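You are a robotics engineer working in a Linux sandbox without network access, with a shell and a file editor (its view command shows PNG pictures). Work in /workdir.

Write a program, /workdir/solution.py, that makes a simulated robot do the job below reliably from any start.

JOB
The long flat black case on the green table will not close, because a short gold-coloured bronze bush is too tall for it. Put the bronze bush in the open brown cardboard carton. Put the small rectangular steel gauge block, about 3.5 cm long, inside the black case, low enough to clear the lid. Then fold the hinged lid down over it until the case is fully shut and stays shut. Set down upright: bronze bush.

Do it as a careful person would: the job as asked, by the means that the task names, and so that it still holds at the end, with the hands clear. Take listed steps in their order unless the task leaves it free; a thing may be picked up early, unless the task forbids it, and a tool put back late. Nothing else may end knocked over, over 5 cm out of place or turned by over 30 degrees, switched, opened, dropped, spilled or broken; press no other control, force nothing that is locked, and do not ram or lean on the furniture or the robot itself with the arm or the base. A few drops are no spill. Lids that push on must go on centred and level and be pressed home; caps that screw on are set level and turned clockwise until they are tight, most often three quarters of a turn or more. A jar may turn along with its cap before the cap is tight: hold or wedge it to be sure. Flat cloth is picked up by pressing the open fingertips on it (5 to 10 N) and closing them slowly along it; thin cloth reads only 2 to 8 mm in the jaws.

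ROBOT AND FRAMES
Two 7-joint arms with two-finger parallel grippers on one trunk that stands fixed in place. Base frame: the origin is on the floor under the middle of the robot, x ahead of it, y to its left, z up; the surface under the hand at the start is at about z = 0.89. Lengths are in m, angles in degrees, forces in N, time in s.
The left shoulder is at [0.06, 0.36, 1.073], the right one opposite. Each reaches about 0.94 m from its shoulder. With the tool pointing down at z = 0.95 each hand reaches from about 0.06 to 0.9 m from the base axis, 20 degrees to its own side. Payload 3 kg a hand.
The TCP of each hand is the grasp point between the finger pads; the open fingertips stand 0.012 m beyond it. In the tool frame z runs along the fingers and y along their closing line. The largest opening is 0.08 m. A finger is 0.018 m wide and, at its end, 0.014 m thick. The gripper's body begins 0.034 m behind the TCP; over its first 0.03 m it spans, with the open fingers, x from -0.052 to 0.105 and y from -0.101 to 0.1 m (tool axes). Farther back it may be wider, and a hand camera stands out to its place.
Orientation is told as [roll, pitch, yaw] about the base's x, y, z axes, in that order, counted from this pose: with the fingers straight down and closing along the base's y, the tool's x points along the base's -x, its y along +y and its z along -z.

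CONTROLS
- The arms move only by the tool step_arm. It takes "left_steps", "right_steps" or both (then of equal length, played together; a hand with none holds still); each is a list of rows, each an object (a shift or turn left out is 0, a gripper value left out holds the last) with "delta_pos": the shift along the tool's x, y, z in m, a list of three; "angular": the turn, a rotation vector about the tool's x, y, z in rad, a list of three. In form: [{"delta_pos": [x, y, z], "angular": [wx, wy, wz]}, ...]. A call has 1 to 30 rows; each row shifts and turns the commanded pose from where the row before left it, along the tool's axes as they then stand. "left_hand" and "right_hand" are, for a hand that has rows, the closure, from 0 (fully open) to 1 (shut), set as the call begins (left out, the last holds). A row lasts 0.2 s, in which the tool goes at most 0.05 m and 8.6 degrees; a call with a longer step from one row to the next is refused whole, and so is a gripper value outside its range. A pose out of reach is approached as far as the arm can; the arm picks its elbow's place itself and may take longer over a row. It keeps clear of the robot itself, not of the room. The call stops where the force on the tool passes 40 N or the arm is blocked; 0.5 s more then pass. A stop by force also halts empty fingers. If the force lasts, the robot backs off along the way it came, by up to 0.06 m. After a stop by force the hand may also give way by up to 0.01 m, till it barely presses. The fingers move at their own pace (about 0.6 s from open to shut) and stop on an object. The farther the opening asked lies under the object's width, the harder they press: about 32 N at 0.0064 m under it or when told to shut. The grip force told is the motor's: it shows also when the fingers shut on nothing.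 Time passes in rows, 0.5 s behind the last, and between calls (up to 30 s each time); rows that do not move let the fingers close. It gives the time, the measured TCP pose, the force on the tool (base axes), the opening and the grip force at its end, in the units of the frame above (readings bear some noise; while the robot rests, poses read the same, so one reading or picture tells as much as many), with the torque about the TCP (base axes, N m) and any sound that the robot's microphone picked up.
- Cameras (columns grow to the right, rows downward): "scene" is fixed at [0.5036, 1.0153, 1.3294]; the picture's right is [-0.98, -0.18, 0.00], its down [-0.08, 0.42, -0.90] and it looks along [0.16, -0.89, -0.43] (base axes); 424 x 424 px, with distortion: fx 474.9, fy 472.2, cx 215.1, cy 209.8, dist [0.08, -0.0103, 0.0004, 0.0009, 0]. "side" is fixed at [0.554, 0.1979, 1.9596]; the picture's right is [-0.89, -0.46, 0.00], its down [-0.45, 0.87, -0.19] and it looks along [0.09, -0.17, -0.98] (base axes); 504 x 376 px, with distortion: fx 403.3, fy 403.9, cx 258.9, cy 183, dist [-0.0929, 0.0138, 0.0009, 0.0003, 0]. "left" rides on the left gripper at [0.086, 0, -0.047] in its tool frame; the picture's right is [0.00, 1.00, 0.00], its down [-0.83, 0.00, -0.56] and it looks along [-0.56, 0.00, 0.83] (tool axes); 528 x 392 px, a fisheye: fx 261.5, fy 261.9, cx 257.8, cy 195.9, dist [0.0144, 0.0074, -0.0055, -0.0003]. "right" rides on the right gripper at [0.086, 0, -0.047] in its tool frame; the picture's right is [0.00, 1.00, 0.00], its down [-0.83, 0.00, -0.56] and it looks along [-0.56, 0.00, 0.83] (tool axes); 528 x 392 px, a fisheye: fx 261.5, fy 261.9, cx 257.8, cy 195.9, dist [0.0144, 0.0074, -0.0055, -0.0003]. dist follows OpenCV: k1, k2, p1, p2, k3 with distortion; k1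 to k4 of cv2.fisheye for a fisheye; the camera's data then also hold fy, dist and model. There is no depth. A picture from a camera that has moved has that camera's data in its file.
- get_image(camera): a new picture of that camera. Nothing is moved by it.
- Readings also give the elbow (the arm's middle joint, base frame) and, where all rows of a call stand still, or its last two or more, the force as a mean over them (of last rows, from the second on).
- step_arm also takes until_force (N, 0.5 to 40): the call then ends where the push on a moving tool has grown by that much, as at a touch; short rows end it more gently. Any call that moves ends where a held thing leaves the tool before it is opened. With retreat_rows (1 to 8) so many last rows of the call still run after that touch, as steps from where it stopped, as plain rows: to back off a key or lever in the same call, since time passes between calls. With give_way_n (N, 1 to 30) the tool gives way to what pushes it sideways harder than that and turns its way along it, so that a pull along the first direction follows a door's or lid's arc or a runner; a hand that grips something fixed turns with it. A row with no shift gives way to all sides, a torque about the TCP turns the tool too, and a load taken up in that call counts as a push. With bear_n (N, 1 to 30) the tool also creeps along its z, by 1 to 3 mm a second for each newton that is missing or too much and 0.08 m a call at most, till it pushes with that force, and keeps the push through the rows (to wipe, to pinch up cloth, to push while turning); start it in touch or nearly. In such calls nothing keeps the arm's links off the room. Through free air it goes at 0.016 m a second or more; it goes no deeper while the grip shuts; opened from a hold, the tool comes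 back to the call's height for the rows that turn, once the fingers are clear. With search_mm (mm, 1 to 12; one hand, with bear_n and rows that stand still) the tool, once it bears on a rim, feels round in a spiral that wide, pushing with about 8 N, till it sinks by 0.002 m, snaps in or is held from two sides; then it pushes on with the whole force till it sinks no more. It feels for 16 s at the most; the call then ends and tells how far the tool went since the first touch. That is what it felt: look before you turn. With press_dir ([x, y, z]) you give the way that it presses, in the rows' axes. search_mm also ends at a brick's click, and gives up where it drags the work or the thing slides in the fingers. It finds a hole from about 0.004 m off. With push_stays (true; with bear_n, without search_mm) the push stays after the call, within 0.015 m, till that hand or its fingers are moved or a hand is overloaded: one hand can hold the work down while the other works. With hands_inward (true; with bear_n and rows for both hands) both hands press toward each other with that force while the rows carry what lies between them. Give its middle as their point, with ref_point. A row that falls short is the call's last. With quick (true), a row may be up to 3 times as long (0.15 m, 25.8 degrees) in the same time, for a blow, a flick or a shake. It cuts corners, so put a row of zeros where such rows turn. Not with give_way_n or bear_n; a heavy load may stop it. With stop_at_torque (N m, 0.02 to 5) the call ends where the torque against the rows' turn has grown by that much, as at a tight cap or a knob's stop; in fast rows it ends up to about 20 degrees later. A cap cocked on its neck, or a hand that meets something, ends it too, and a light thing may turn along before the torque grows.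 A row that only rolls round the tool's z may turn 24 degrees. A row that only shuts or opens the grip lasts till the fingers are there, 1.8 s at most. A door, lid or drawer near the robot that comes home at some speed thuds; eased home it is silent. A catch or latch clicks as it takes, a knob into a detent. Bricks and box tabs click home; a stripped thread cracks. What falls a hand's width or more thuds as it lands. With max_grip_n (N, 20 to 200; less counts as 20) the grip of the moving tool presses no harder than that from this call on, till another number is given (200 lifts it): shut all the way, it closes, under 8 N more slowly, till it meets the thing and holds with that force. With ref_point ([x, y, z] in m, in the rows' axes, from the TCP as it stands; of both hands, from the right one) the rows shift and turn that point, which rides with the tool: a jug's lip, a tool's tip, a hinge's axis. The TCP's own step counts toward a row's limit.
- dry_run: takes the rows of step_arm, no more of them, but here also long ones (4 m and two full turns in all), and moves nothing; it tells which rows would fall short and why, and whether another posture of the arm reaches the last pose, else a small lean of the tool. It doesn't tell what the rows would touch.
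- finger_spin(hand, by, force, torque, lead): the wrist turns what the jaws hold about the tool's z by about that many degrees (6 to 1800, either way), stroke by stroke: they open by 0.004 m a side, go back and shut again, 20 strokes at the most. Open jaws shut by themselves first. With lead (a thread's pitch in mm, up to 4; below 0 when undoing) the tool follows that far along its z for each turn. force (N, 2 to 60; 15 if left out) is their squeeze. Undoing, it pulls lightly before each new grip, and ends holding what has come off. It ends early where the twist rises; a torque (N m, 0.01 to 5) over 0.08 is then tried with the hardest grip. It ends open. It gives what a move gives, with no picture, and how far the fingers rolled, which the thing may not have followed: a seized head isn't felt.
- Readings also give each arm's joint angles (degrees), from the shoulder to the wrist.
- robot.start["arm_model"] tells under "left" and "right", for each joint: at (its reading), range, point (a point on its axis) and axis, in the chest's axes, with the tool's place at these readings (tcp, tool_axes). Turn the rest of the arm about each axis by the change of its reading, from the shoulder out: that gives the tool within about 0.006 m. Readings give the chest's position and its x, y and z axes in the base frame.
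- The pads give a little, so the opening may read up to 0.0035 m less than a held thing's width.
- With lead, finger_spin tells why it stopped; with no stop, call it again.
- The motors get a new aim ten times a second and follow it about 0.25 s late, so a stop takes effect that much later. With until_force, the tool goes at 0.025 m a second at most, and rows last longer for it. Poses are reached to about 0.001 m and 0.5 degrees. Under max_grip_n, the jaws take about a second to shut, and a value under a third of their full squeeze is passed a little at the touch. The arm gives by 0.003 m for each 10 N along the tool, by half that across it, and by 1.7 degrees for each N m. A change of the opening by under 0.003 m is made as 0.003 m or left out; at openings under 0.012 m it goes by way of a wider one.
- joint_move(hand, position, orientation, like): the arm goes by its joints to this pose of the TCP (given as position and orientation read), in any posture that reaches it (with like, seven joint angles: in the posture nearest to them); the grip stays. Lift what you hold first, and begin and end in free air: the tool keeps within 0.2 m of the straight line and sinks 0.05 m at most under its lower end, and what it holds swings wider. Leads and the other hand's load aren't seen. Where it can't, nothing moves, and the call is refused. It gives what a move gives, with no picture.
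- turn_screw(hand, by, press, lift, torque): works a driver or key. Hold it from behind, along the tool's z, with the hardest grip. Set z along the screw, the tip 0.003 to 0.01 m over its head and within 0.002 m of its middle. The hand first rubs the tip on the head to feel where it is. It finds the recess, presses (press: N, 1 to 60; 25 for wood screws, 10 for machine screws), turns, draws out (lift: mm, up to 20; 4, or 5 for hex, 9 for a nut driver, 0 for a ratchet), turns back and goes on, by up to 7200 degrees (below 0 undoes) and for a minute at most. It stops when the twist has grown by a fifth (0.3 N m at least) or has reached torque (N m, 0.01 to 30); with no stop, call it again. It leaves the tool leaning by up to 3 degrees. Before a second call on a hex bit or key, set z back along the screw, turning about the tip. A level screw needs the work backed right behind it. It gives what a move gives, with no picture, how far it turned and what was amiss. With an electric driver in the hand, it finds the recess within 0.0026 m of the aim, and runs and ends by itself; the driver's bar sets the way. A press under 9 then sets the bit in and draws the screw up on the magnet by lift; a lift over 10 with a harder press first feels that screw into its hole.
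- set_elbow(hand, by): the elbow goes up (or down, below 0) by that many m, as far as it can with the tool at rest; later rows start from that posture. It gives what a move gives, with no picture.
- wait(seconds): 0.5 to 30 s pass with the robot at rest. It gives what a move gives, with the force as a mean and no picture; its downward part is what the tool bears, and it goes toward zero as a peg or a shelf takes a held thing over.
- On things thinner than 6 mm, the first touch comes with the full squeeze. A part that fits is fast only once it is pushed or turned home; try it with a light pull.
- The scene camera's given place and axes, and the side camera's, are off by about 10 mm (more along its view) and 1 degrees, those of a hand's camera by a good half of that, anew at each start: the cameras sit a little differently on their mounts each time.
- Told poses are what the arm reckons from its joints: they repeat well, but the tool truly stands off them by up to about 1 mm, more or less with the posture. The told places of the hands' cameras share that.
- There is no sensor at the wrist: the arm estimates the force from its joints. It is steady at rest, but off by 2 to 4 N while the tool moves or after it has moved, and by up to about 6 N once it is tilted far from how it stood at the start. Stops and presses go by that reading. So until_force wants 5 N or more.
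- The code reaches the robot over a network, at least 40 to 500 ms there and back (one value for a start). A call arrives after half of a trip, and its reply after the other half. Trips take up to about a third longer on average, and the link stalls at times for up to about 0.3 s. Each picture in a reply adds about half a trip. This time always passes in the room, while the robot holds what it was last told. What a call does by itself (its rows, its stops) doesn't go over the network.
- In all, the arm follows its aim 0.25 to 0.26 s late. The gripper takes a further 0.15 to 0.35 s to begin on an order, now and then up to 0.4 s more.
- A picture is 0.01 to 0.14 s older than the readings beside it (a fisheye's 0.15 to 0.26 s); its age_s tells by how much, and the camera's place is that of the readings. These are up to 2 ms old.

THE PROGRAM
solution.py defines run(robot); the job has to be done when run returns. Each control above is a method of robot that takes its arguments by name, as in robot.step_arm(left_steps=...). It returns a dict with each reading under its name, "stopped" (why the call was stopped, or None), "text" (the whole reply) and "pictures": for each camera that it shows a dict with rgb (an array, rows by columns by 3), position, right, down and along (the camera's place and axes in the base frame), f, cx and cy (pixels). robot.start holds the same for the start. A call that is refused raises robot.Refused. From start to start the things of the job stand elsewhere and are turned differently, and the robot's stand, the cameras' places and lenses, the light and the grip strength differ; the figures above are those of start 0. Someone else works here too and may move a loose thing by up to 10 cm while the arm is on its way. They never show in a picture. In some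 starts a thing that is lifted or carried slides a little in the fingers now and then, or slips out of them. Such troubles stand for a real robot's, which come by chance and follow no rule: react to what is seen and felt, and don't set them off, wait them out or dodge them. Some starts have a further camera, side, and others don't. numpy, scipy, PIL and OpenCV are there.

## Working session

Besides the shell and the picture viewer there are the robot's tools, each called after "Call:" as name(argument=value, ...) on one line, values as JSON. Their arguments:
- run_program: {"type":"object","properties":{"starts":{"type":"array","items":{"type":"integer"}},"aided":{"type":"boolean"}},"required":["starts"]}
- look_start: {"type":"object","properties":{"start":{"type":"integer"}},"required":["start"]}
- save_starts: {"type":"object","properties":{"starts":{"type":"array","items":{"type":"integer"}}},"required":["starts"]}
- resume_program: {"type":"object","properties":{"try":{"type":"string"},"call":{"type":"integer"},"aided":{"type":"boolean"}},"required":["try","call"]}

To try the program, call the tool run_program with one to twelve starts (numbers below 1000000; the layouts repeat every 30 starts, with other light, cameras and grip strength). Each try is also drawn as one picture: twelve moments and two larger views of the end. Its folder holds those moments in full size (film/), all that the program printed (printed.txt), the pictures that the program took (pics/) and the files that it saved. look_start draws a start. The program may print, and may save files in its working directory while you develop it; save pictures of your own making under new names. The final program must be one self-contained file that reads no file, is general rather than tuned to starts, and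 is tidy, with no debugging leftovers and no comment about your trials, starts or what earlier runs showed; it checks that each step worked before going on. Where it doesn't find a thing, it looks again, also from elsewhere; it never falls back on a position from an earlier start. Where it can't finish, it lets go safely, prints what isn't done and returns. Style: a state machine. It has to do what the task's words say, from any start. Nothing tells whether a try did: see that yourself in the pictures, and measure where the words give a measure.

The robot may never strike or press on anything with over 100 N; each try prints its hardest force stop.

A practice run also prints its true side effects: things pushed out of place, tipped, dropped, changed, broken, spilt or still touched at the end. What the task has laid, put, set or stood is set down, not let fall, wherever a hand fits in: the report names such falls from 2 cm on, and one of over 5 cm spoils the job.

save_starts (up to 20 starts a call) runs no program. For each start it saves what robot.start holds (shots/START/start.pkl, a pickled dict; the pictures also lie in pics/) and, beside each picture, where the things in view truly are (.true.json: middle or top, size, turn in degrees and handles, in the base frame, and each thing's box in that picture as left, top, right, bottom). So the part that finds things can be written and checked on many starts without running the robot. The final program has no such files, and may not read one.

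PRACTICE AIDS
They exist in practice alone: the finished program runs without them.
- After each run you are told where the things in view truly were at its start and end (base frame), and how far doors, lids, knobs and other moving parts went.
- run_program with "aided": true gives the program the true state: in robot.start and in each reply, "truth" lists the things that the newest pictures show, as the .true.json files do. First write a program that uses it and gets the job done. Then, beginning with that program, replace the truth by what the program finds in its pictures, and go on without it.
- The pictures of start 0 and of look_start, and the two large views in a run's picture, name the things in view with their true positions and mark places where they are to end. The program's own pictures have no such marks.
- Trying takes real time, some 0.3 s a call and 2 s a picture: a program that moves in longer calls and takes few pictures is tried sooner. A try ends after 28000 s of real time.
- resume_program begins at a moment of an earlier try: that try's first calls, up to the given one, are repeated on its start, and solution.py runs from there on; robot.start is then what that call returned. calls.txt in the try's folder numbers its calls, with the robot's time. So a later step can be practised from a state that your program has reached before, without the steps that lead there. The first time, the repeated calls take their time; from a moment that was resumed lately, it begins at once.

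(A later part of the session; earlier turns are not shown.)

Call:
run_program(starts=[127,128,129,130,131,132,133,134,135,136,137,138], aided=true)

```text
start 127: the program ran to its end; ended at 224 s after 68 calls; force stops 0; side effects: none; picture: runs/028_start127/film.png
truly, at the start (base frame, m): bronze bush middle [0.659, -0.065, 0.906], turned 90.0 degrees; parts carton top [0.696, 0.291, 0.893], turned 177.0 degrees; gauge block middle [0.784, -0.153, 0.897], turned -172.0 degrees; gauge case top [0.659, -0.065, 0.894], turned 93.0 degrees; gauge case lid middle [0.664, -0.134, 0.955], turned to 105.0 degrees (shut 0.0, open 105.0); job list sheet middle [0.559, -0.325, 0.893], its own corners [[0.441, -0.449, 0.893], [0.65, -0.47, 0.893], [0.677, -0.201, 0.893], [0.468, -0.181, 0.893]], 100% lying open; red clipboard middle [0.559, -0.312, 0.896], turned 84.0 degrees; red clipboard clip middle [0.573, -0.182, 0.901], turned to -0.0 degrees (shut 0.0, open 28.0); open parts carton middle [0.696, 0.291, 0.92], turned 177.0 degrees; marker pen middle [0.796, 0.291, 0.902], turned -160.0 degrees; packing list sheet middle [0.861, -0.341, 0.89], its own corners [[0.943, -0.185, 0.89], [0.73, -0.223, 0.891], [0.778, -0.497, 0.89], [0.991, -0.46, 0.89]], 100% lying open; black gauge case middle [0.659, -0.065, 0.899], turned 93.0 degrees; stores slip middle [0.859, -0.098, 0.89], its own corners [[0.912, -0.146, 0.89], [0.896, -0.037, 0.89], [0.807, -0.049, 0.89], [0.823, -0.158, 0.89]], 100% lying open
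truly, at the end (base frame, m): bronze bush middle [0.672, 0.312, 0.905], turned 81.0 degrees; parts carton top [0.696, 0.291, 0.893], turned 177.0 degrees; gauge block middle [0.652, -0.058, 0.901], turned 3.0 degrees; gauge case top [0.659, -0.065, 0.894], turned 93.0 degrees; gauge case lid middle [0.661, -0.065, 0.914], turned to -0.0 degrees (shut 0.0, open 105.0); job list sheet middle [0.559, -0.325, 0.893], its own corners [[0.441, -0.449, 0.893], [0.65, -0.47, 0.893], [0.677, -0.201, 0.893], [0.468, -0.181, 0.893]], 100% lying open
truly, parts that move: gauge case lid turns from 0 (shut) to 105 (open) degrees: 105 at the start, -0 to 105 on the way, -0 at the end; red clipboard clip turns from 0 (shut) to 28 (open) degrees: -0 at the start, -0 to -0 on the way, -0 at the end
The job is done.
t 223.8 pictures 22 surveys 1

start 128: the program ran to its end; ended at 385 s after 135 calls; force stops 0; side effects: none; picture: runs/028_start128/film.png
truly, at the start (base frame, m): bronze bush middle [0.709, -0.015, 0.906], turned 90.0 degrees; parts carton top [0.771, 0.482, 0.893], turned -89.0 degrees; gauge block middle [0.885, 0.271, 0.897], turned 65.0 degrees; gauge case top [0.709, -0.015, 0.894], turned 93.0 degrees; gauge case lid middle [0.714, -0.084, 0.955], turned to 105.0 degrees (shut 0.0, open 105.0); red clipboard clip middle [0.623, -0.132, 0.901], turned to -0.0 degrees (shut 0.0, open 28.0); red clipboard middle [0.609, -0.263, 0.896], turned 84.0 degrees; job list sheet middle [0.609, -0.275, 0.893], its own corners [[0.491, -0.4, 0.893], [0.7, -0.42, 0.893], [0.727, -0.151, 0.893], [0.518, -0.131, 0.893]], 100% lying open; black gauge case middle [0.709, -0.015, 0.899], turned 93.0 degrees
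truly, at the end (base frame, m): bronze bush middle [0.763, 0.433, 0.905], turned -98.0 degrees; parts carton top [0.771, 0.482, 0.893], turned -88.0 degrees; gauge block middle [0.71, -0.018, 0.901], turned 3.0 degrees; gauge case top [0.71, -0.016, 0.894], turned 93.0 degrees; gauge case lid middle [0.711, -0.016, 0.914], turned to -0.0 degrees (shut 0.0, open 105.0)
truly, parts that move: gauge case lid turns from 0 (shut) to 105 (open) degrees: 105 at the start, -0 to 105 on the way, -0 at the end; red clipboard clip turns from 0 (shut) to 28 (open) degrees: -0 at the start, -0 to -0 on the way, -0 at the end
grasp: the bronze bush is no longer where it was
carry: the part has slipped out of the fingers
The job is done.
t 384.8 pictures 44 surveys 1

start 129: the program ran to its end; ended at 205 s after 67 calls; force stops 0; side effects: none; picture: runs/028_start129/film.png
truly, at the start (base frame, m): bronze bush middle [0.659, -0.065, 0.906], turned 90.0 degrees; parts carton top [0.635, 0.398, 0.893], turned -161.0 degrees; gauge block middle [0.864, 0.148, 0.897], turned -90.0 degrees; gauge case top [0.659, -0.065, 0.894], turned 93.0 degrees; gauge case lid middle [0.664, -0.134, 0.955], turned to 105.0 degrees (shut 0.0, open 105.0); red clipboard middle [0.559, -0.313, 0.896], turned 84.0 degrees; job list sheet middle [0.559, -0.325, 0.893], its own corners [[0.441, -0.45, 0.893], [0.65, -0.47, 0.893], [0.677, -0.201, 0.893], [0.468, -0.181, 0.893]], 100% lying open; red clipboard clip middle [0.573, -0.182, 0.901], turned to -0.0 degrees (shut 0.0, open 28.0); open parts carton middle [0.635, 0.398, 0.92], turned -161.0 degrees; black gauge case middle [0.659, -0.065, 0.899], turned 93.0 degrees; marker pen middle [0.728, 0.435, 0.902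], turned -138.0 degrees; packing list sheet middle [0.86, -0.342, 0.89], its own corners [[0.943, -0.185, 0.89], [0.73, -0.223, 0.891], [0.778, -0.498, 0.89], [0.991, -0.46, 0.89]], 100% lying open
truly, at the end (base frame, m): bronze bush middle [0.589, 0.384, 0.905], turned 73.0 degrees; parts carton top [0.635, 0.398, 0.893], turned -161.0 degrees; gauge block middle [0.656, -0.069, 0.901], turned -177.0 degrees; gauge case top [0.659, -0.066, 0.894], turned 93.0 degrees; gauge case lid middle [0.661, -0.065, 0.914], turned to -0.0 degrees (shut 0.0, open 105.0); job list sheet middle [0.559, -0.325, 0.893], its own corners [[0.441, -0.45, 0.893], [0.65, -0.47, 0.893], [0.677, -0.201, 0.893], [0.468, -0.181, 0.893]], 100% lying open; open parts carton middle [0.635, 0.398, 0.92], turned -161.0 degrees; red clipboard middle [0.559, -0.313, 0.896], turned 84.0 degrees
truly, parts that move: gauge case lid turns from 0 (shut) to 105 (open) degrees: 105 at the start, -0 to 105 on the way, -0 at the end; red clipboard clip turns from 0 (shut) to 28 (open) degrees: -0 at the start, -0 to -0 on the way, -0 at the end
The job is done.
t 204.7 pictures 22 surveys 1

start 130: the program ran to its end; ended at 222 s after 66 calls; force stops 0; side effects: none; picture: runs/028_start130/film.png
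truly, at the start (base frame, m): bronze bush middle [0.659, -0.065, 0.906], turned 90.0 degrees; parts carton top [0.638, 0.397, 0.893], turned -105.0 degrees; gauge block middle [0.835, 0.081, 0.897], turned -98.0 degrees; gauge case top [0.659, -0.065, 0.894], turned 93.0 degrees; gauge case lid middle [0.664, -0.134, 0.955], turned to 105.0 degrees (shut 0.0, open 105.0); red clipboard middle [0.559, -0.313, 0.896], turned 84.0 degrees; job list sheet middle [0.559, -0.325, 0.893], its own corners [[0.441, -0.45, 0.893], [0.65, -0.47, 0.893], [0.677, -0.201, 0.893], [0.468, -0.181, 0.893]], 100% lying open; red clipboard clip middle [0.573, -0.182, 0.901], turned to -0.0 degrees (shut 0.0, open 28.0); black gauge case middle [0.659, -0.065, 0.899], turned 93.0 degrees; packing list sheet middle [0.86, -0.342, 0.89], its own corners [[0.943, -0.185, 0.89], [0.73, -0.223, 0.891], [0.778, -0.498, 0.89], [0.991, -0.46, 0.89]], 100% lying open; open parts carton middle [0.638, 0.397, 0.92], turned -105.0 degrees; stores slip middle [0.859, -0.098, 0.89], its own corners [[0.912, -0.146, 0.89], [0.896, -0.037, 0.89], [0.807, -0.05, 0.89], [0.823, -0.159, 0.89]], 100% lying open; marker pen middle [0.659, 0.495, 0.902], turned -82.0 degrees; lid middle [1.051, -0.121, 1.09], turned 90.0 degrees
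truly, at the end (base frame, m): bronze bush middle [0.621, 0.351, 0.905], turned 109.0 degrees; parts carton top [0.638, 0.397, 0.893], turned -105.0 degrees; gauge block middle [0.659, -0.068, 0.901], turned -177.0 degrees; gauge case top [0.659, -0.065, 0.894], turned 93.0 degrees; gauge case lid middle [0.661, -0.065, 0.914], turned to -0.0 degrees (shut 0.0, open 105.0); job list sheet middle [0.559, -0.325, 0.893], its own corners [[0.441, -0.45, 0.893], [0.65, -0.47, 0.893], [0.677, -0.201, 0.893], [0.468, -0.181, 0.893]], 100% lying open; open parts carton middle [0.638, 0.397, 0.92], turned -105.0 degrees; marker pen middle [0.659, 0.495, 0.902], turned -82.0 degrees; red clipboard middle [0.559, -0.313, 0.896], turned 84.0 degrees
truly, parts that move: gauge case lid turns from 0 (shut) to 105 (open) degrees: 105 at the start, -0 to 105 on the way, -0 at the end; red clipboard clip turns from 0 (shut) to 28 (open) degrees: -0 at the start, -0 to -0 on the way, -0 at the end
The job is done.
t 222.0 pictures 22 surveys 1

start 131: the program ran to its end; ended at 472 s after 183 calls; force stops 0; side effects: none; picture: runs/028_start131/film.png
truly, at the start (base frame, m): bronze bush middle [0.42, -0.513, 0.906], turned 45.0 degrees; parts carton top [0.745, -0.139, 0.893], turned 1.0 degrees; gauge block middle [0.632, -0.492, 0.897], turned -151.0 degrees; gauge case top [0.42, -0.513, 0.894], turned 48.0 degrees; gauge case lid middle [0.375, -0.564, 0.955], turned to 105.0 degrees (shut 0.0, open 105.0); red clipboard clip middle [0.276, -0.534, 0.901], turned to -0.0 degrees (shut 0.0, open 28.0); black gauge case middle [0.42, -0.513, 0.899], turned 48.0 degrees; red clipboard middle [0.174, -0.616, 0.896], turned 39.0 degrees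; job list sheet middle [0.165, -0.625, 0.893], its own corners [[-0.006, -0.63, 0.893], [0.127, -0.792, 0.893], [0.336, -0.621, 0.893], [0.203, -0.459, 0.893]], 100% lying open; marker pen middle [0.645, -0.146, 0.902], turned 24.0 degrees; stores slip middle [0.538, -0.677, 0.89], its own corners [[0.541, -0.748, 0.89], [0.607, -0.66, 0.89], [0.535, -0.606, 0.89], [0.469, -0.694, 0.89]], 100% lying open; open parts carton middle [0.745, -0.139, 0.92], turned 1.0 degrees
truly, at the end (base frame, m): bronze bush middle [0.794, -0.143, 0.905], turned 174.0 degrees; parts carton top [0.745, -0.139, 0.893], turned 1.0 degrees; gauge block middle [0.427, -0.507, 0.901], turned 162.0 degrees; gauge case top [0.419, -0.513, 0.894], turned 48.0 degrees; gauge case lid middle [0.421, -0.514, 0.914], turned to -0.0 degrees (shut 0.0, open 105.0); black gauge case middle [0.419, -0.513, 0.899], turned 48.0 degrees; red clipboard clip middle [0.276, -0.534, 0.901], turned to -0.0 degrees (shut 0.0, open 28.0); stores slip middle [0.538, -0.677, 0.89], its own corners [[0.541, -0.748, 0.89], [0.607, -0.66, 0.89], [0.535, -0.606, 0.89], [0.469, -0.694, 0.89]], 100% lying open; red clipboard middle [0.174, -0.616, 0.896], turned 39.0 degrees; job list sheet middle [0.165, -0.625, 0.893], its own corners [[-0.006, -0.63, 0.893], [0.127, -0.792, 0.893], [0.336, -0.621, 0.893], [0.203, -0.459, 0.893]], 100% lying open; lid middle [0.657, -0.828, 1.09], turned 45.0 degrees
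truly, parts that move: gauge case lid turns from 0 (shut) to 105 (open) degrees: 105 at the start, -0 to 105 on the way, -0 at the end; red clipboard clip turns from 0 (shut) to 28 (open) degrees: -0 at the start, -0 to -0 on the way, -0 at the end
grasp: the part has slipped out of the fingers
grasp: the part has slipped out of the fingers
carry: the part has slipped out of the fingers
grasp: the part has slipped out of the fingers
grasp: the part has slipped out of the fingers
grasp: the part has slipped out of the fingers
The job is done.
t 471.8 pictures 64 surveys 1

start 132: the program ran to its end; ended at 248 s after 81 calls; force stops 0; side effects: none; picture: runs/028_start132/film.png
truly, at the start (base frame, m): bronze bush middle [0.659, -0.015, 0.906], turned 90.0 degrees; parts carton top [0.573, 0.271, 0.893], turned 68.0 degrees; gauge block middle [0.924, 0.032, 0.897], turned -160.0 degrees; gauge case top [0.659, -0.015, 0.894], turned 93.0 degrees; gauge case lid middle [0.664, -0.084, 0.955], turned to 105.0 degrees (shut 0.0, open 105.0); open parts carton middle [0.573, 0.271, 0.92], turned 68.0 degrees; marker pen middle [0.541, 0.176, 0.902], turned 91.0 degrees; job list sheet middle [0.559, -0.275, 0.893], its own corners [[0.441, -0.4, 0.893], [0.65, -0.42, 0.893], [0.677, -0.151, 0.893], [0.468, -0.131, 0.893]], 100% lying open; red clipboard middle [0.559, -0.263, 0.896], turned 84.0 degrees; red clipboard clip middle [0.573, -0.132, 0.901], turned to -0.0 degrees (shut 0.0, open 28.0); packing list sheet middle [0.86, -0.292, 0.89], its own corners [[0.943, -0.135, 0.89], [0.73, -0.173, 0.891], [0.778, -0.448, 0.89], [0.991, -0.41, 0.89]], 100% lying open; black gauge case middle [0.659, -0.015, 0.899], turned 93.0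 degrees
truly, at the end (base frame, m): bronze bush middle [0.59, 0.314, 0.905], turned 109.0 degrees; parts carton top [0.573, 0.271, 0.893], turned 68.0 degrees; gauge block middle [0.655, -0.015, 0.901], turned 3.0 degrees; gauge case top [0.659, -0.016, 0.894], turned 93.0 degrees; gauge case lid middle [0.661, -0.015, 0.914], turned to -0.0 degrees (shut 0.0, open 105.0)
truly, parts that move: gauge case lid turns from 0 (shut) to 105 (open) degrees: 105 at the start, -0 to 105 on the way, -0 at the end; red clipboard clip turns from 0 (shut) to 28 (open) degrees: -0 at the start, -0 to -0 on the way, -0 at the end
The job is done.
t 247.6 pictures 26 surveys 1

start 133: the program ran to its end; ended at 224 s after 68 calls; force stops 0; side effects: none; picture: runs/028_start133/film.png
truly, at the start (base frame, m): bronze bush middle [0.659, -0.065, 0.906], turned 90.0 degrees; parts carton top [0.658, 0.183, 0.893], turned -1.0 degrees; gauge block middle [0.794, 0.037, 0.897], turned -55.0 degrees; gauge case top [0.659, -0.065, 0.894], turned 93.0 degrees; gauge case lid middle [0.664, -0.134, 0.955], turned to 105.0 degrees (shut 0.0, open 105.0); open parts carton middle [0.658, 0.183, 0.92], turned -1.0 degrees; marker pen middle [0.558, 0.179, 0.902], turned 22.0 degrees; job list sheet middle [0.559, -0.325, 0.893], its own corners [[0.441, -0.45, 0.893], [0.65, -0.47, 0.893], [0.677, -0.201, 0.893], [0.468, -0.181, 0.893]], 100% lying open; red clipboard middle [0.559, -0.313, 0.896], turned 84.0 degrees; red clipboard clip middle [0.573, -0.182, 0.901], turned to -0.0 degrees (shut 0.0, open 28.0); black gauge case middle [0.659, -0.065, 0.899], turned 93.0 degrees; packing list sheet middle [0.86, -0.342, 0.89], its own corners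 [[0.943, -0.185, 0.89], [0.73, -0.223, 0.891], [0.778, -0.498, 0.89], [0.991, -0.46, 0.89]], 100% lying open
truly, at the end (base frame, m): bronze bush middle [0.705, 0.183, 0.905], turned -144.0 degrees; parts carton top [0.658, 0.183, 0.893], turned -1.0 degrees; gauge block middle [0.654, -0.066, 0.901], turned -153.0 degrees; gauge case top [0.659, -0.066, 0.894], turned 93.0 degrees; gauge case lid middle [0.66, -0.066, 0.914], turned to -0.0 degrees (shut 0.0, open 105.0); job list sheet middle [0.559, -0.325, 0.893], its own corners [[0.441, -0.45, 0.893], [0.65, -0.47, 0.893], [0.677, -0.201, 0.893], [0.468, -0.181, 0.893]], 100% lying open; red clipboard middle [0.559, -0.313, 0.896], turned 84.0 degrees
truly, parts that move: gauge case lid turns from 0 (shut) to 105 (open) degrees: 105 at the start, -0 to 105 on the way, -0 at the end; red clipboard clip turns from 0 (shut) to 28 (open) degrees: -0 at the start, -0 to -0 on the way, -0 at the end
The job is done.
t 223.7 pictures 22 surveys 1

start 134: the program ran to its end; ended at 223 s after 68 calls; force stops 0; side effects: none; picture: runs/028_start134/film.png
truly, at the start (base frame, m): bronze bush middle [0.659, -0.065, 0.906], turned 90.0 degrees; parts carton top [0.565, 0.281, 0.893], turned -74.0 degrees; gauge block middle [0.714, 0.044, 0.897], turned -129.0 degrees; gauge case top [0.659, -0.065, 0.894], turned 93.0 degrees; gauge case lid middle [0.664, -0.134, 0.955], turned to 105.0 degrees (shut 0.0, open 105.0); red clipboard clip middle [0.573, -0.182, 0.901], turned to -0.0 degrees (shut 0.0, open 28.0); red clipboard middle [0.559, -0.312, 0.896], turned 84.0 degrees; job list sheet middle [0.559, -0.325, 0.893], its own corners [[0.441, -0.449, 0.893], [0.65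, -0.47, 0.893], [0.677, -0.201, 0.893], [0.468, -0.181, 0.893]], 100% lying open; black gauge case middle [0.659, -0.065, 0.899], turned 93.0 degrees; open parts carton middle [0.565, 0.281, 0.92], turned -74.0 degrees; marker pen middle [0.533, 0.376, 0.902], turned -51.0 degrees; packing list sheet middle [0.861, -0.341, 0.89], its own corners [[0.943, -0.185, 0.89], [0.73, -0.223, 0.891], [0.778, -0.497, 0.89], [0.991, -0.46, 0.89]], 100% lying open; stores slip middle [0.859, -0.098, 0.89], its own corners [[0.912, -0.146, 0.89], [0.896, -0.037, 0.89], [0.807, -0.049, 0.89], [0.823, -0.158, 0.89]], 100% lying open
truly, at the end (base frame, m): bronze bush middle [0.557, 0.229, 0.905], turned -171.0 degrees; parts carton top [0.565, 0.281, 0.893], turned -74.0 degrees; gauge block middle [0.658, -0.059, 0.901], turned 27.0 degrees; gauge case top [0.659, -0.065, 0.894], turned 93.0 degrees; gauge case lid middle [0.661, -0.065, 0.914], turned to -0.0 degrees (shut 0.0, open 105.0); marker pen middle [0.533, 0.376, 0.902], turned -51.0 degrees; job list sheet middle [0.559, -0.325, 0.893], its own corners [[0.441, -0.449, 0.893], [0.65, -0.47, 0.893], [0.677, -0.201, 0.893], [0.468, -0.181, 0.893]], 100% lying open; red clipboard middle [0.559, -0.312, 0.896], turned 84.0 degrees
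truly, parts that move: gauge case lid turns from 0 (shut) to 105 (open) degrees: 105 at the start, -0 to 105 on the way, -0 at the end; red clipboard clip turns from 0 (shut) to 28 (open) degrees: -0 at the start, -0 to -0 on the way, -0 at the end
The job is done.
t 222.9 pictures 22 surveys 1

start 135: the program ran to its end; ended at 200 s after 66 calls; force stops 0; side effects: none; picture: runs/028_start135/film.png
truly, at the start (base frame, m): bronze bush middle [0.659, -0.065, 0.906], turned 90.0 degrees; parts carton top [0.652, 0.455, 0.893], turned -42.0 degrees; gauge block middle [0.868, 0.131, 0.897], turned 159.0 degrees; gauge case top [0.659, -0.065, 0.894], turned 93.0 degrees; gauge case lid middle [0.664, -0.134, 0.955], turned to 105.0 degrees (shut 0.0, open 105.0); red clipboard clip middle [0.573, -0.182, 0.901], turned to -0.0 degrees (shut 0.0, open 28.0); red clipboard middle [0.559, -0.312, 0.896], turned 84.0 degrees; job list sheet middle [0.559, -0.325, 0.893], its own corners [[0.441, -0.449, 0.893], [0.65, -0.47, 0.893], [0.677, -0.201, 0.893], [0.468, -0.181, 0.893]], 100% lying open; open parts carton middle [0.652, 0.455, 0.92], turned -42.0 degrees; black gauge case middle [0.659, -0.065, 0.899], turned 93.0 degrees; marker pen middle [0.574, 0.518, 0.902], turned -19.0 degrees
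truly, at the end (base frame, m): bronze bush middle [0.701, 0.439, 0.905], turned 44.0 degrees; parts carton top [0.652, 0.455, 0.893], turned -42.0 degrees; gauge block middle [0.656, -0.067, 0.901], turned 92.0 degrees; gauge case top [0.659, -0.065, 0.894], turned 93.0 degrees; gauge case lid middle [0.661, -0.065, 0.914], turned to -0.0 degrees (shut 0.0, open 105.0); marker pen middle [0.574, 0.518, 0.902], turned -19.0 degrees; open parts carton middle [0.652, 0.455, 0.92], turned -42.0 degrees; job list sheet middle [0.559, -0.325, 0.893], its own corners [[0.441, -0.449, 0.893], [0.65, -0.47, 0.893], [0.677, -0.201, 0.893], [0.468, -0.181, 0.893]], 100% lying open; red clipboard middle [0.559, -0.312, 0.896], turned 84.0 degrees
truly, parts that move: gauge case lid turns from 0 (shut) to 105 (open) degrees: 105 at the start, -0 to 105 on the way, -0 at the end; red clipboard clip turns from 0 (shut) to 28 (open) degrees: -0 at the start, -0 to -0 on the way, -0 at the end
The job is done.
t 199.6 pictures 22 surveys 1

start 136: the program ran to its end; ended at 208 s after 67 calls; force stops 0; side effects: none; picture: runs/028_start136/film.png
truly, at the start (base frame, m): bronze bush middle [0.709, -0.065, 0.906], turned 90.0 degrees; parts carton top [0.719, 0.4, 0.893], turned -80.0 degrees; gauge block middle [0.898, -0.171, 0.897], turned 115.0 degrees; gauge case top [0.709, -0.065, 0.894], turned 93.0 degrees; gauge case lid middle [0.714, -0.134, 0.955], turned to 105.0 degrees (shut 0.0, open 105.0); red clipboard middle [0.609, -0.312, 0.896], turned 84.0 degrees; job list sheet middle [0.609, -0.325, 0.893], its own corners [[0.491, -0.449, 0.893], [0.7, -0.47, 0.893], [0.727, -0.201, 0.893], [0.518, -0.181, 0.893]], 100% lying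 open; red clipboard clip middle [0.623, -0.182, 0.901], turned to -0.0 degrees (shut 0.0, open 28.0); open parts carton middle [0.719, 0.4, 0.92], turned -80.0 degrees; black gauge case middle [0.709, -0.065, 0.899], turned 93.0 degrees; packing list sheet middle [0.911, -0.341, 0.89], its own corners [[0.993, -0.185, 0.89], [0.78, -0.223, 0.891], [0.828, -0.497, 0.89], [1.041, -0.46, 0.89]], 100% lying open; marker pen middle [0.697, 0.498, 0.902], turned -57.0 degrees; stores slip middle [0.909, -0.098, 0.89], its own corners [[0.962, -0.146, 0.89], [0.946, -0.037, 0.89], [0.857, -0.049, 0.89], [0.873, -0.158, 0.89]], 100% lying open
truly, at the end (base frame, m): bronze bush middle [0.726, 0.354, 0.905], turned 134.0 degrees; parts carton top [0.719, 0.4, 0.893], turned -80.0 degrees; gauge block middle [0.634, -0.079, 0.901], turned -8.0 degrees; gauge case top [0.709, -0.065, 0.894], turned 93.0 degrees; gauge case lid middle [0.711, -0.065, 0.914], turned to -0.0 degrees (shut 0.0, open 105.0)
truly, parts that move: gauge case lid turns from 0 (shut) to 105 (open) degrees: 105 at the start, -0 to 105 on the way, -0 at the end; red clipboard clip turns from 0 (shut) to 28 (open) degrees: -0 at the start, -0 to -0 on the way, -0 at the end
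The job is done.
t 208.4 pictures 22 surveys 1

start 137: the program ran to its end; ended at 349 s after 120 calls; force stops 0; side effects: none; picture: runs/028_start137/film.png
truly, at the start (base frame, m): bronze bush middle [0.659, -0.065, 0.906], turned 90.0 degrees; parts carton top [0.646, 0.429, 0.893], turned -73.0 degrees; gauge block middle [0.719, 0.208, 0.897], turned -95.0 degrees; gauge case top [0.659, -0.065, 0.894], turned 93.0 degrees; gauge case lid middle [0.664, -0.134, 0.955], turned to 105.0 degrees (shut 0.0, open 105.0); red clipboard clip middle [0.573, -0.182, 0.901], turned to -0.0 degrees (shut 0.0, open 28.0); black gauge case middle [0.659, -0.065, 0.899], turned 93.0 degrees; red clipboard middle [0.559, -0.313, 0.896], turned 84.0 degrees; job list sheet middle [0.559, -0.325, 0.893], its own corners [[0.441, -0.45, 0.893], [0.65, -0.47, 0.893], [0.677, -0.201, 0.893], [0.468, -0.181, 0.893]], 100% lying open; open parts carton middle [0.646, 0.429, 0.92], turned -73.0 degrees; marker pen middle [0.612, 0.523, 0.902], turned -50.0 degrees; stores slip middle [0.859, -0.098, 0.89], its own corners [[0.912, -0.146, 0.89], [0.896, -0.037, 0.89], [0.807, -0.05, 0.89], [0.823, -0.159, 0.89]], 100% lying open; packing list sheet middle [0.86, -0.342, 0.89], its own corners [[0.943, -0.185, 0.89], [0.73, -0.223, 0.891], [0.778, -0.498, 0.89], [0.991, -0.46, 0.89]], 100% lying open
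truly, at the end (base frame, m): bronze bush middle [0.664, 0.385, 0.905], turned -79.0 degrees; parts carton top [0.643, 0.438, 0.893], turned -75.0 degrees; gauge block middle [0.656, -0.07, 0.901], turned 93.0 degrees; gauge case top [0.659, -0.065, 0.894], turned 93.0 degrees; gauge case lid middle [0.661, -0.065, 0.914], turned to -0.0 degrees (shut 0.0, open 105.0); marker pen middle [0.612, 0.53, 0.902], turned -51.0 degrees; open parts carton middle [0.643, 0.438, 0.92], turned -75.0 degrees; job list sheet middle [0.559, -0.325, 0.893], its own corners [[0.441, -0.45, 0.893], [0.65, -0.47, 0.893], [0.677, -0.201, 0.893], [0.468, -0.181, 0.893]], 100% lying open; red clipboard middle [0.559, -0.313, 0.896], turned 84.0 degrees
truly, parts that move: gauge case lid turns from 0 (shut) to 105 (open) degrees: 105 at the start, -0 to 105 on the way, -0 at the end; red clipboard clip turns from 0 (shut) to 28 (open) degrees: -0 at the start, -0 to -0 on the way, -0 at the end
carry: the part has slipped out of the fingers
grasp: the part has slipped out of the fingers
The job is done.
t 348.4 pictures 40 surveys 1

start 138: the program ran to its end; ended at 465 s after 158 calls; force stops 0; side effects: none; picture: runs/028_start138/film.png
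truly, at the start (base frame, m): bronze bush middle [0.659, -0.065, 0.906], turned 90.0 degrees; parts carton top [0.691, 0.157, 0.893], turned -176.0 degrees; gauge block middle [0.899, 0.025, 0.897], turned -140.0 degrees; gauge case top [0.659, -0.065, 0.894], turned 93.0 degrees; gauge case lid middle [0.664, -0.134, 0.955], turned to 105.0 degrees (shut 0.0, open 105.0); red clipboard clip middle [0.573, -0.182, 0.901], turned to -0.0 degrees (shut 0.0, open 28.0); open parts carton middle [0.691, 0.157, 0.92], turned -176.0 degrees; red clipboard middle [0.559, -0.312, 0.896], turned 84.0 degrees; job list sheet middle [0.559, -0.325, 0.893], its own corners [[0.441, -0.449, 0.893], [0.65, -0.47, 0.893], [0.677, -0.201, 0.893], [0.468, -0.181, 0.893]], 100% lying open; marker pen middle [0.79, 0.169, 0.902], turned -153.0 degrees; black gauge case middle [0.659, -0.065, 0.899], turned 93.0 degrees
truly, at the end (base frame, m): bronze bush middle [0.684, 0.174, 0.905], turned 70.0 degrees; parts carton top [0.707, 0.155, 0.893], turned -177.0 degrees; gauge block middle [0.7, -0.068, 0.898], turned 143.0 degrees; gauge case top [0.659, -0.065, 0.894], turned 93.0 degrees; gauge case lid middle [0.661, -0.065, 0.914], turned to -0.0 degrees (shut 0.0, open 105.0); job list sheet middle [0.559, -0.325, 0.893], its own corners [[0.441, -0.449, 0.893], [0.65, -0.47, 0.893], [0.677, -0.201, 0.893], [0.468, -0.181, 0.893]], 100% lying open; red clipboard middle [0.559, -0.312, 0.896], turned 84.0 degrees
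truly, parts that move: gauge case lid turns from 0 (shut) to 105 (open) degrees: 105 at the start, -0 to 105 on the way, -0 at the end; red clipboard clip turns from 0 (shut) to 28 (open) degrees: -0 at the start, -0 to -0 on the way, -0 at the end
grasp: the bronze bush is no longer where it was
carry: the part has slipped out of the fingers
carry: the part has slipped out of the fingers
The job is done.
t 465.0 pictures 56 surveys 3
```

```bash
cd /workdir && cat brief.sh && ./brief.sh 028_start137 | cut -c1-220 | head -120
```

```text
#!/bin/bash
# brief.sh RUN [t]
f=runs/$1/log.txt
if [ -n "$2" ]; then grep -v "picture\|cpu" $f; else grep -v "^      t\|picture\|cpu" $f; fi | sed -e "s/('e case'[^)]*),\?//; s/('carton'[^)]*),\?//; s/('se lid'[^)]*),\?//" | cut -c1-210
SURVEY step 0
    search [('Block[0.719, 0.207, 175.0, 0.89, 0.014]', 0.91), ('Block[0.5305, -0.042, 90.0, 0.894, 0.035]', 0.31), ('Block[0.658, -0.091, 15.0, 0.894, 0.035]', 0.19)]
    Case[0.6555, -0.068, 3.0, 105.0] Carton[0.6445, 0.4305, 106.125]
    truth [('e bush', [0.659, -0.065, 0.906], 90.0, 0), (' block', [0.719, 0.208, 0.897], -95.0, 0),   ]
SEARCH step 0
    search [('Bush[0.6609, -0.0689, 25.0, 0.894, 1.0, 0.0]', 0.88), ('Bush[0.6605, -0.0651, 22.5, 0.894, 1.0, 0.0]', 0.78), ('Bush[0.623, 0.234, 0.0, 0.89, 1.0, 0.0]', 0.0)]
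INSPECT step 0
    search [('Bush[0.6593, -0.0669, 11.25, 0.894, 1.0, 0.0]', 0.93)]
    truth [('e bush', [0.659, -0.065, 0.906], 90.0, 0), (' block', [0.719, 0.208, 0.897], -95.0, 0),   ]
PLAN step 0
GRASP step 0
    grip left [ 0.6593 -0.0669  0.9138] closing 0 lean 14->14 open 0.047 skew 0 cost 0.22 direct True
    confirm Bush[0.66, -0.0676, 95.2296, 0.894, 1.0, 1.0] 0.95
CARRY step 0
    !! Setback('the part has slipped out of the fingers')
RECOVER step 0
INSPECT step 0
    search [('Bush[0.6146, 0.2265, 148.75, 0.89, 0.0, 0.0]', 0.86), ('Bush[0.5914, 0.2976, 0.0, 0.89, 1.0, 0.0]', 0.0)]
    truth [('e bush', [0.614, 0.226, 0.902], 61.0, 89), (' block', [0.719, 0.208, 0.897], -95.0, 0),   ]
TELL_ENDS step 0
PLAN step 0
GRASP step 0
    grip left [0.6129 0.2229 0.907 ] closing -26 lean -35->-35 open 0.049 skew 0 cost 6.96 direct False
    confirm Bush[0.6146, 0.2253, 146.1996, 0.89, 0.0, 1.0] 0.76
    !! Setback('the part has slipped out of the fingers')
RECOVER step 0
INSPECT step 0
    search [('Bush[0.6854, 0.155, 251.25, 0.89, 0.0, 0.0]', 0.81)]
    truth [('e bush', [0.684, 0.156, 0.902], -17.0, 89), (' block', [0.719, 0.208, 0.897], -95.0, 0),   ]
INSPECT step 0
    search [('Bush[0.685, 0.1551, 71.25, 0.89, 0.0, 0.0]', 0.84)]
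    truth [('e bush', [0.684, 0.156, 0.902], -17.0, 89), (' block', [0.719, 0.208, 0.897], -95.0, 0),   ]
TELL_ENDS step 0
PLAN step 0
GRASP step 0
    grip left [0.6847 0.1541 0.9068] closing -17 lean -45->25 open 0.047 skew 0 cost 0.42 direct True
    confirm Bush[0.685, 0.1547, 72.717, 0.89, 0.0, -1.0] 0.86
CARRY step 0
SET_DOWN step 0
INSPECT step 0
    search [('Bush[0.6648, 0.3837, 16.25, 0.893, 1.0, 0.0]', 0.89)]
    truth [('e bush', [0.664, 0.385, 0.905], -79.0, 0), (' block', [0.719, 0.208, 0.897], -95.0, 0),   ]
TELL_ENDS step 0
SEARCH step 1
    search [('Block[0.719, 0.207, 175.0, 0.89, 0.014]', 0.91), ('Block[0.5305, -0.042, 90.0, 0.894, 0.035]', 0.31), ('Block[0.658, -0.091, 15.0, 0.894, 0.035]', 0.19)]
INSPECT step 1
    search [('Block[0.7195, 0.2067, 175.0, 0.89, 0.014]', 1.03), ('Block[0.7195, 0.2037, 175.0, 0.89, 0.009]', 0.59), ('Block[0.715, 0.2187, 0.0, 0.89, 0.035]', 0.19)]
    truth [('e bush', [0.664, 0.385, 0.905], -79.0, 0), (' block', [0.719, 0.208, 0.897], -95.0, 0),   ]
PLAN step 1
GRASP step 1
    grip left [0.7195 0.2067 0.9062] closing 175 lean 18->18 open 0.057 skew 0 cost 0.86 direct True
    confirm Block[0.7188, 0.206, 175.0, 0.89, 0.014] 0.99
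CARRY step 1
SET_DOWN step 1
INSPECT step 1
    search [('Block[0.6564, -0.071, 5.0, 0.894, 0.014]', 0.95), ('Block[0.6556, -0.074, 0.0, 0.894, 0.009]', 0.44), ('Block[0.6459, -0.0313, 0.0, 0.894, 0.035]', 0.36)]
    truth [('e bush', [0.664, 0.385, 0.905], -79.0, 0), (' block', [0.656, -0.07, 0.901], 93.0, 0),   ]
SHUT_LID step 2
CHECK_LID step 2
    truth [('e bush', [0.664, 0.385, 0.905], -79.0, 0), (' block', [0.656, -0.07, 0.901], 93.0, 0),   ]
END step 3
```

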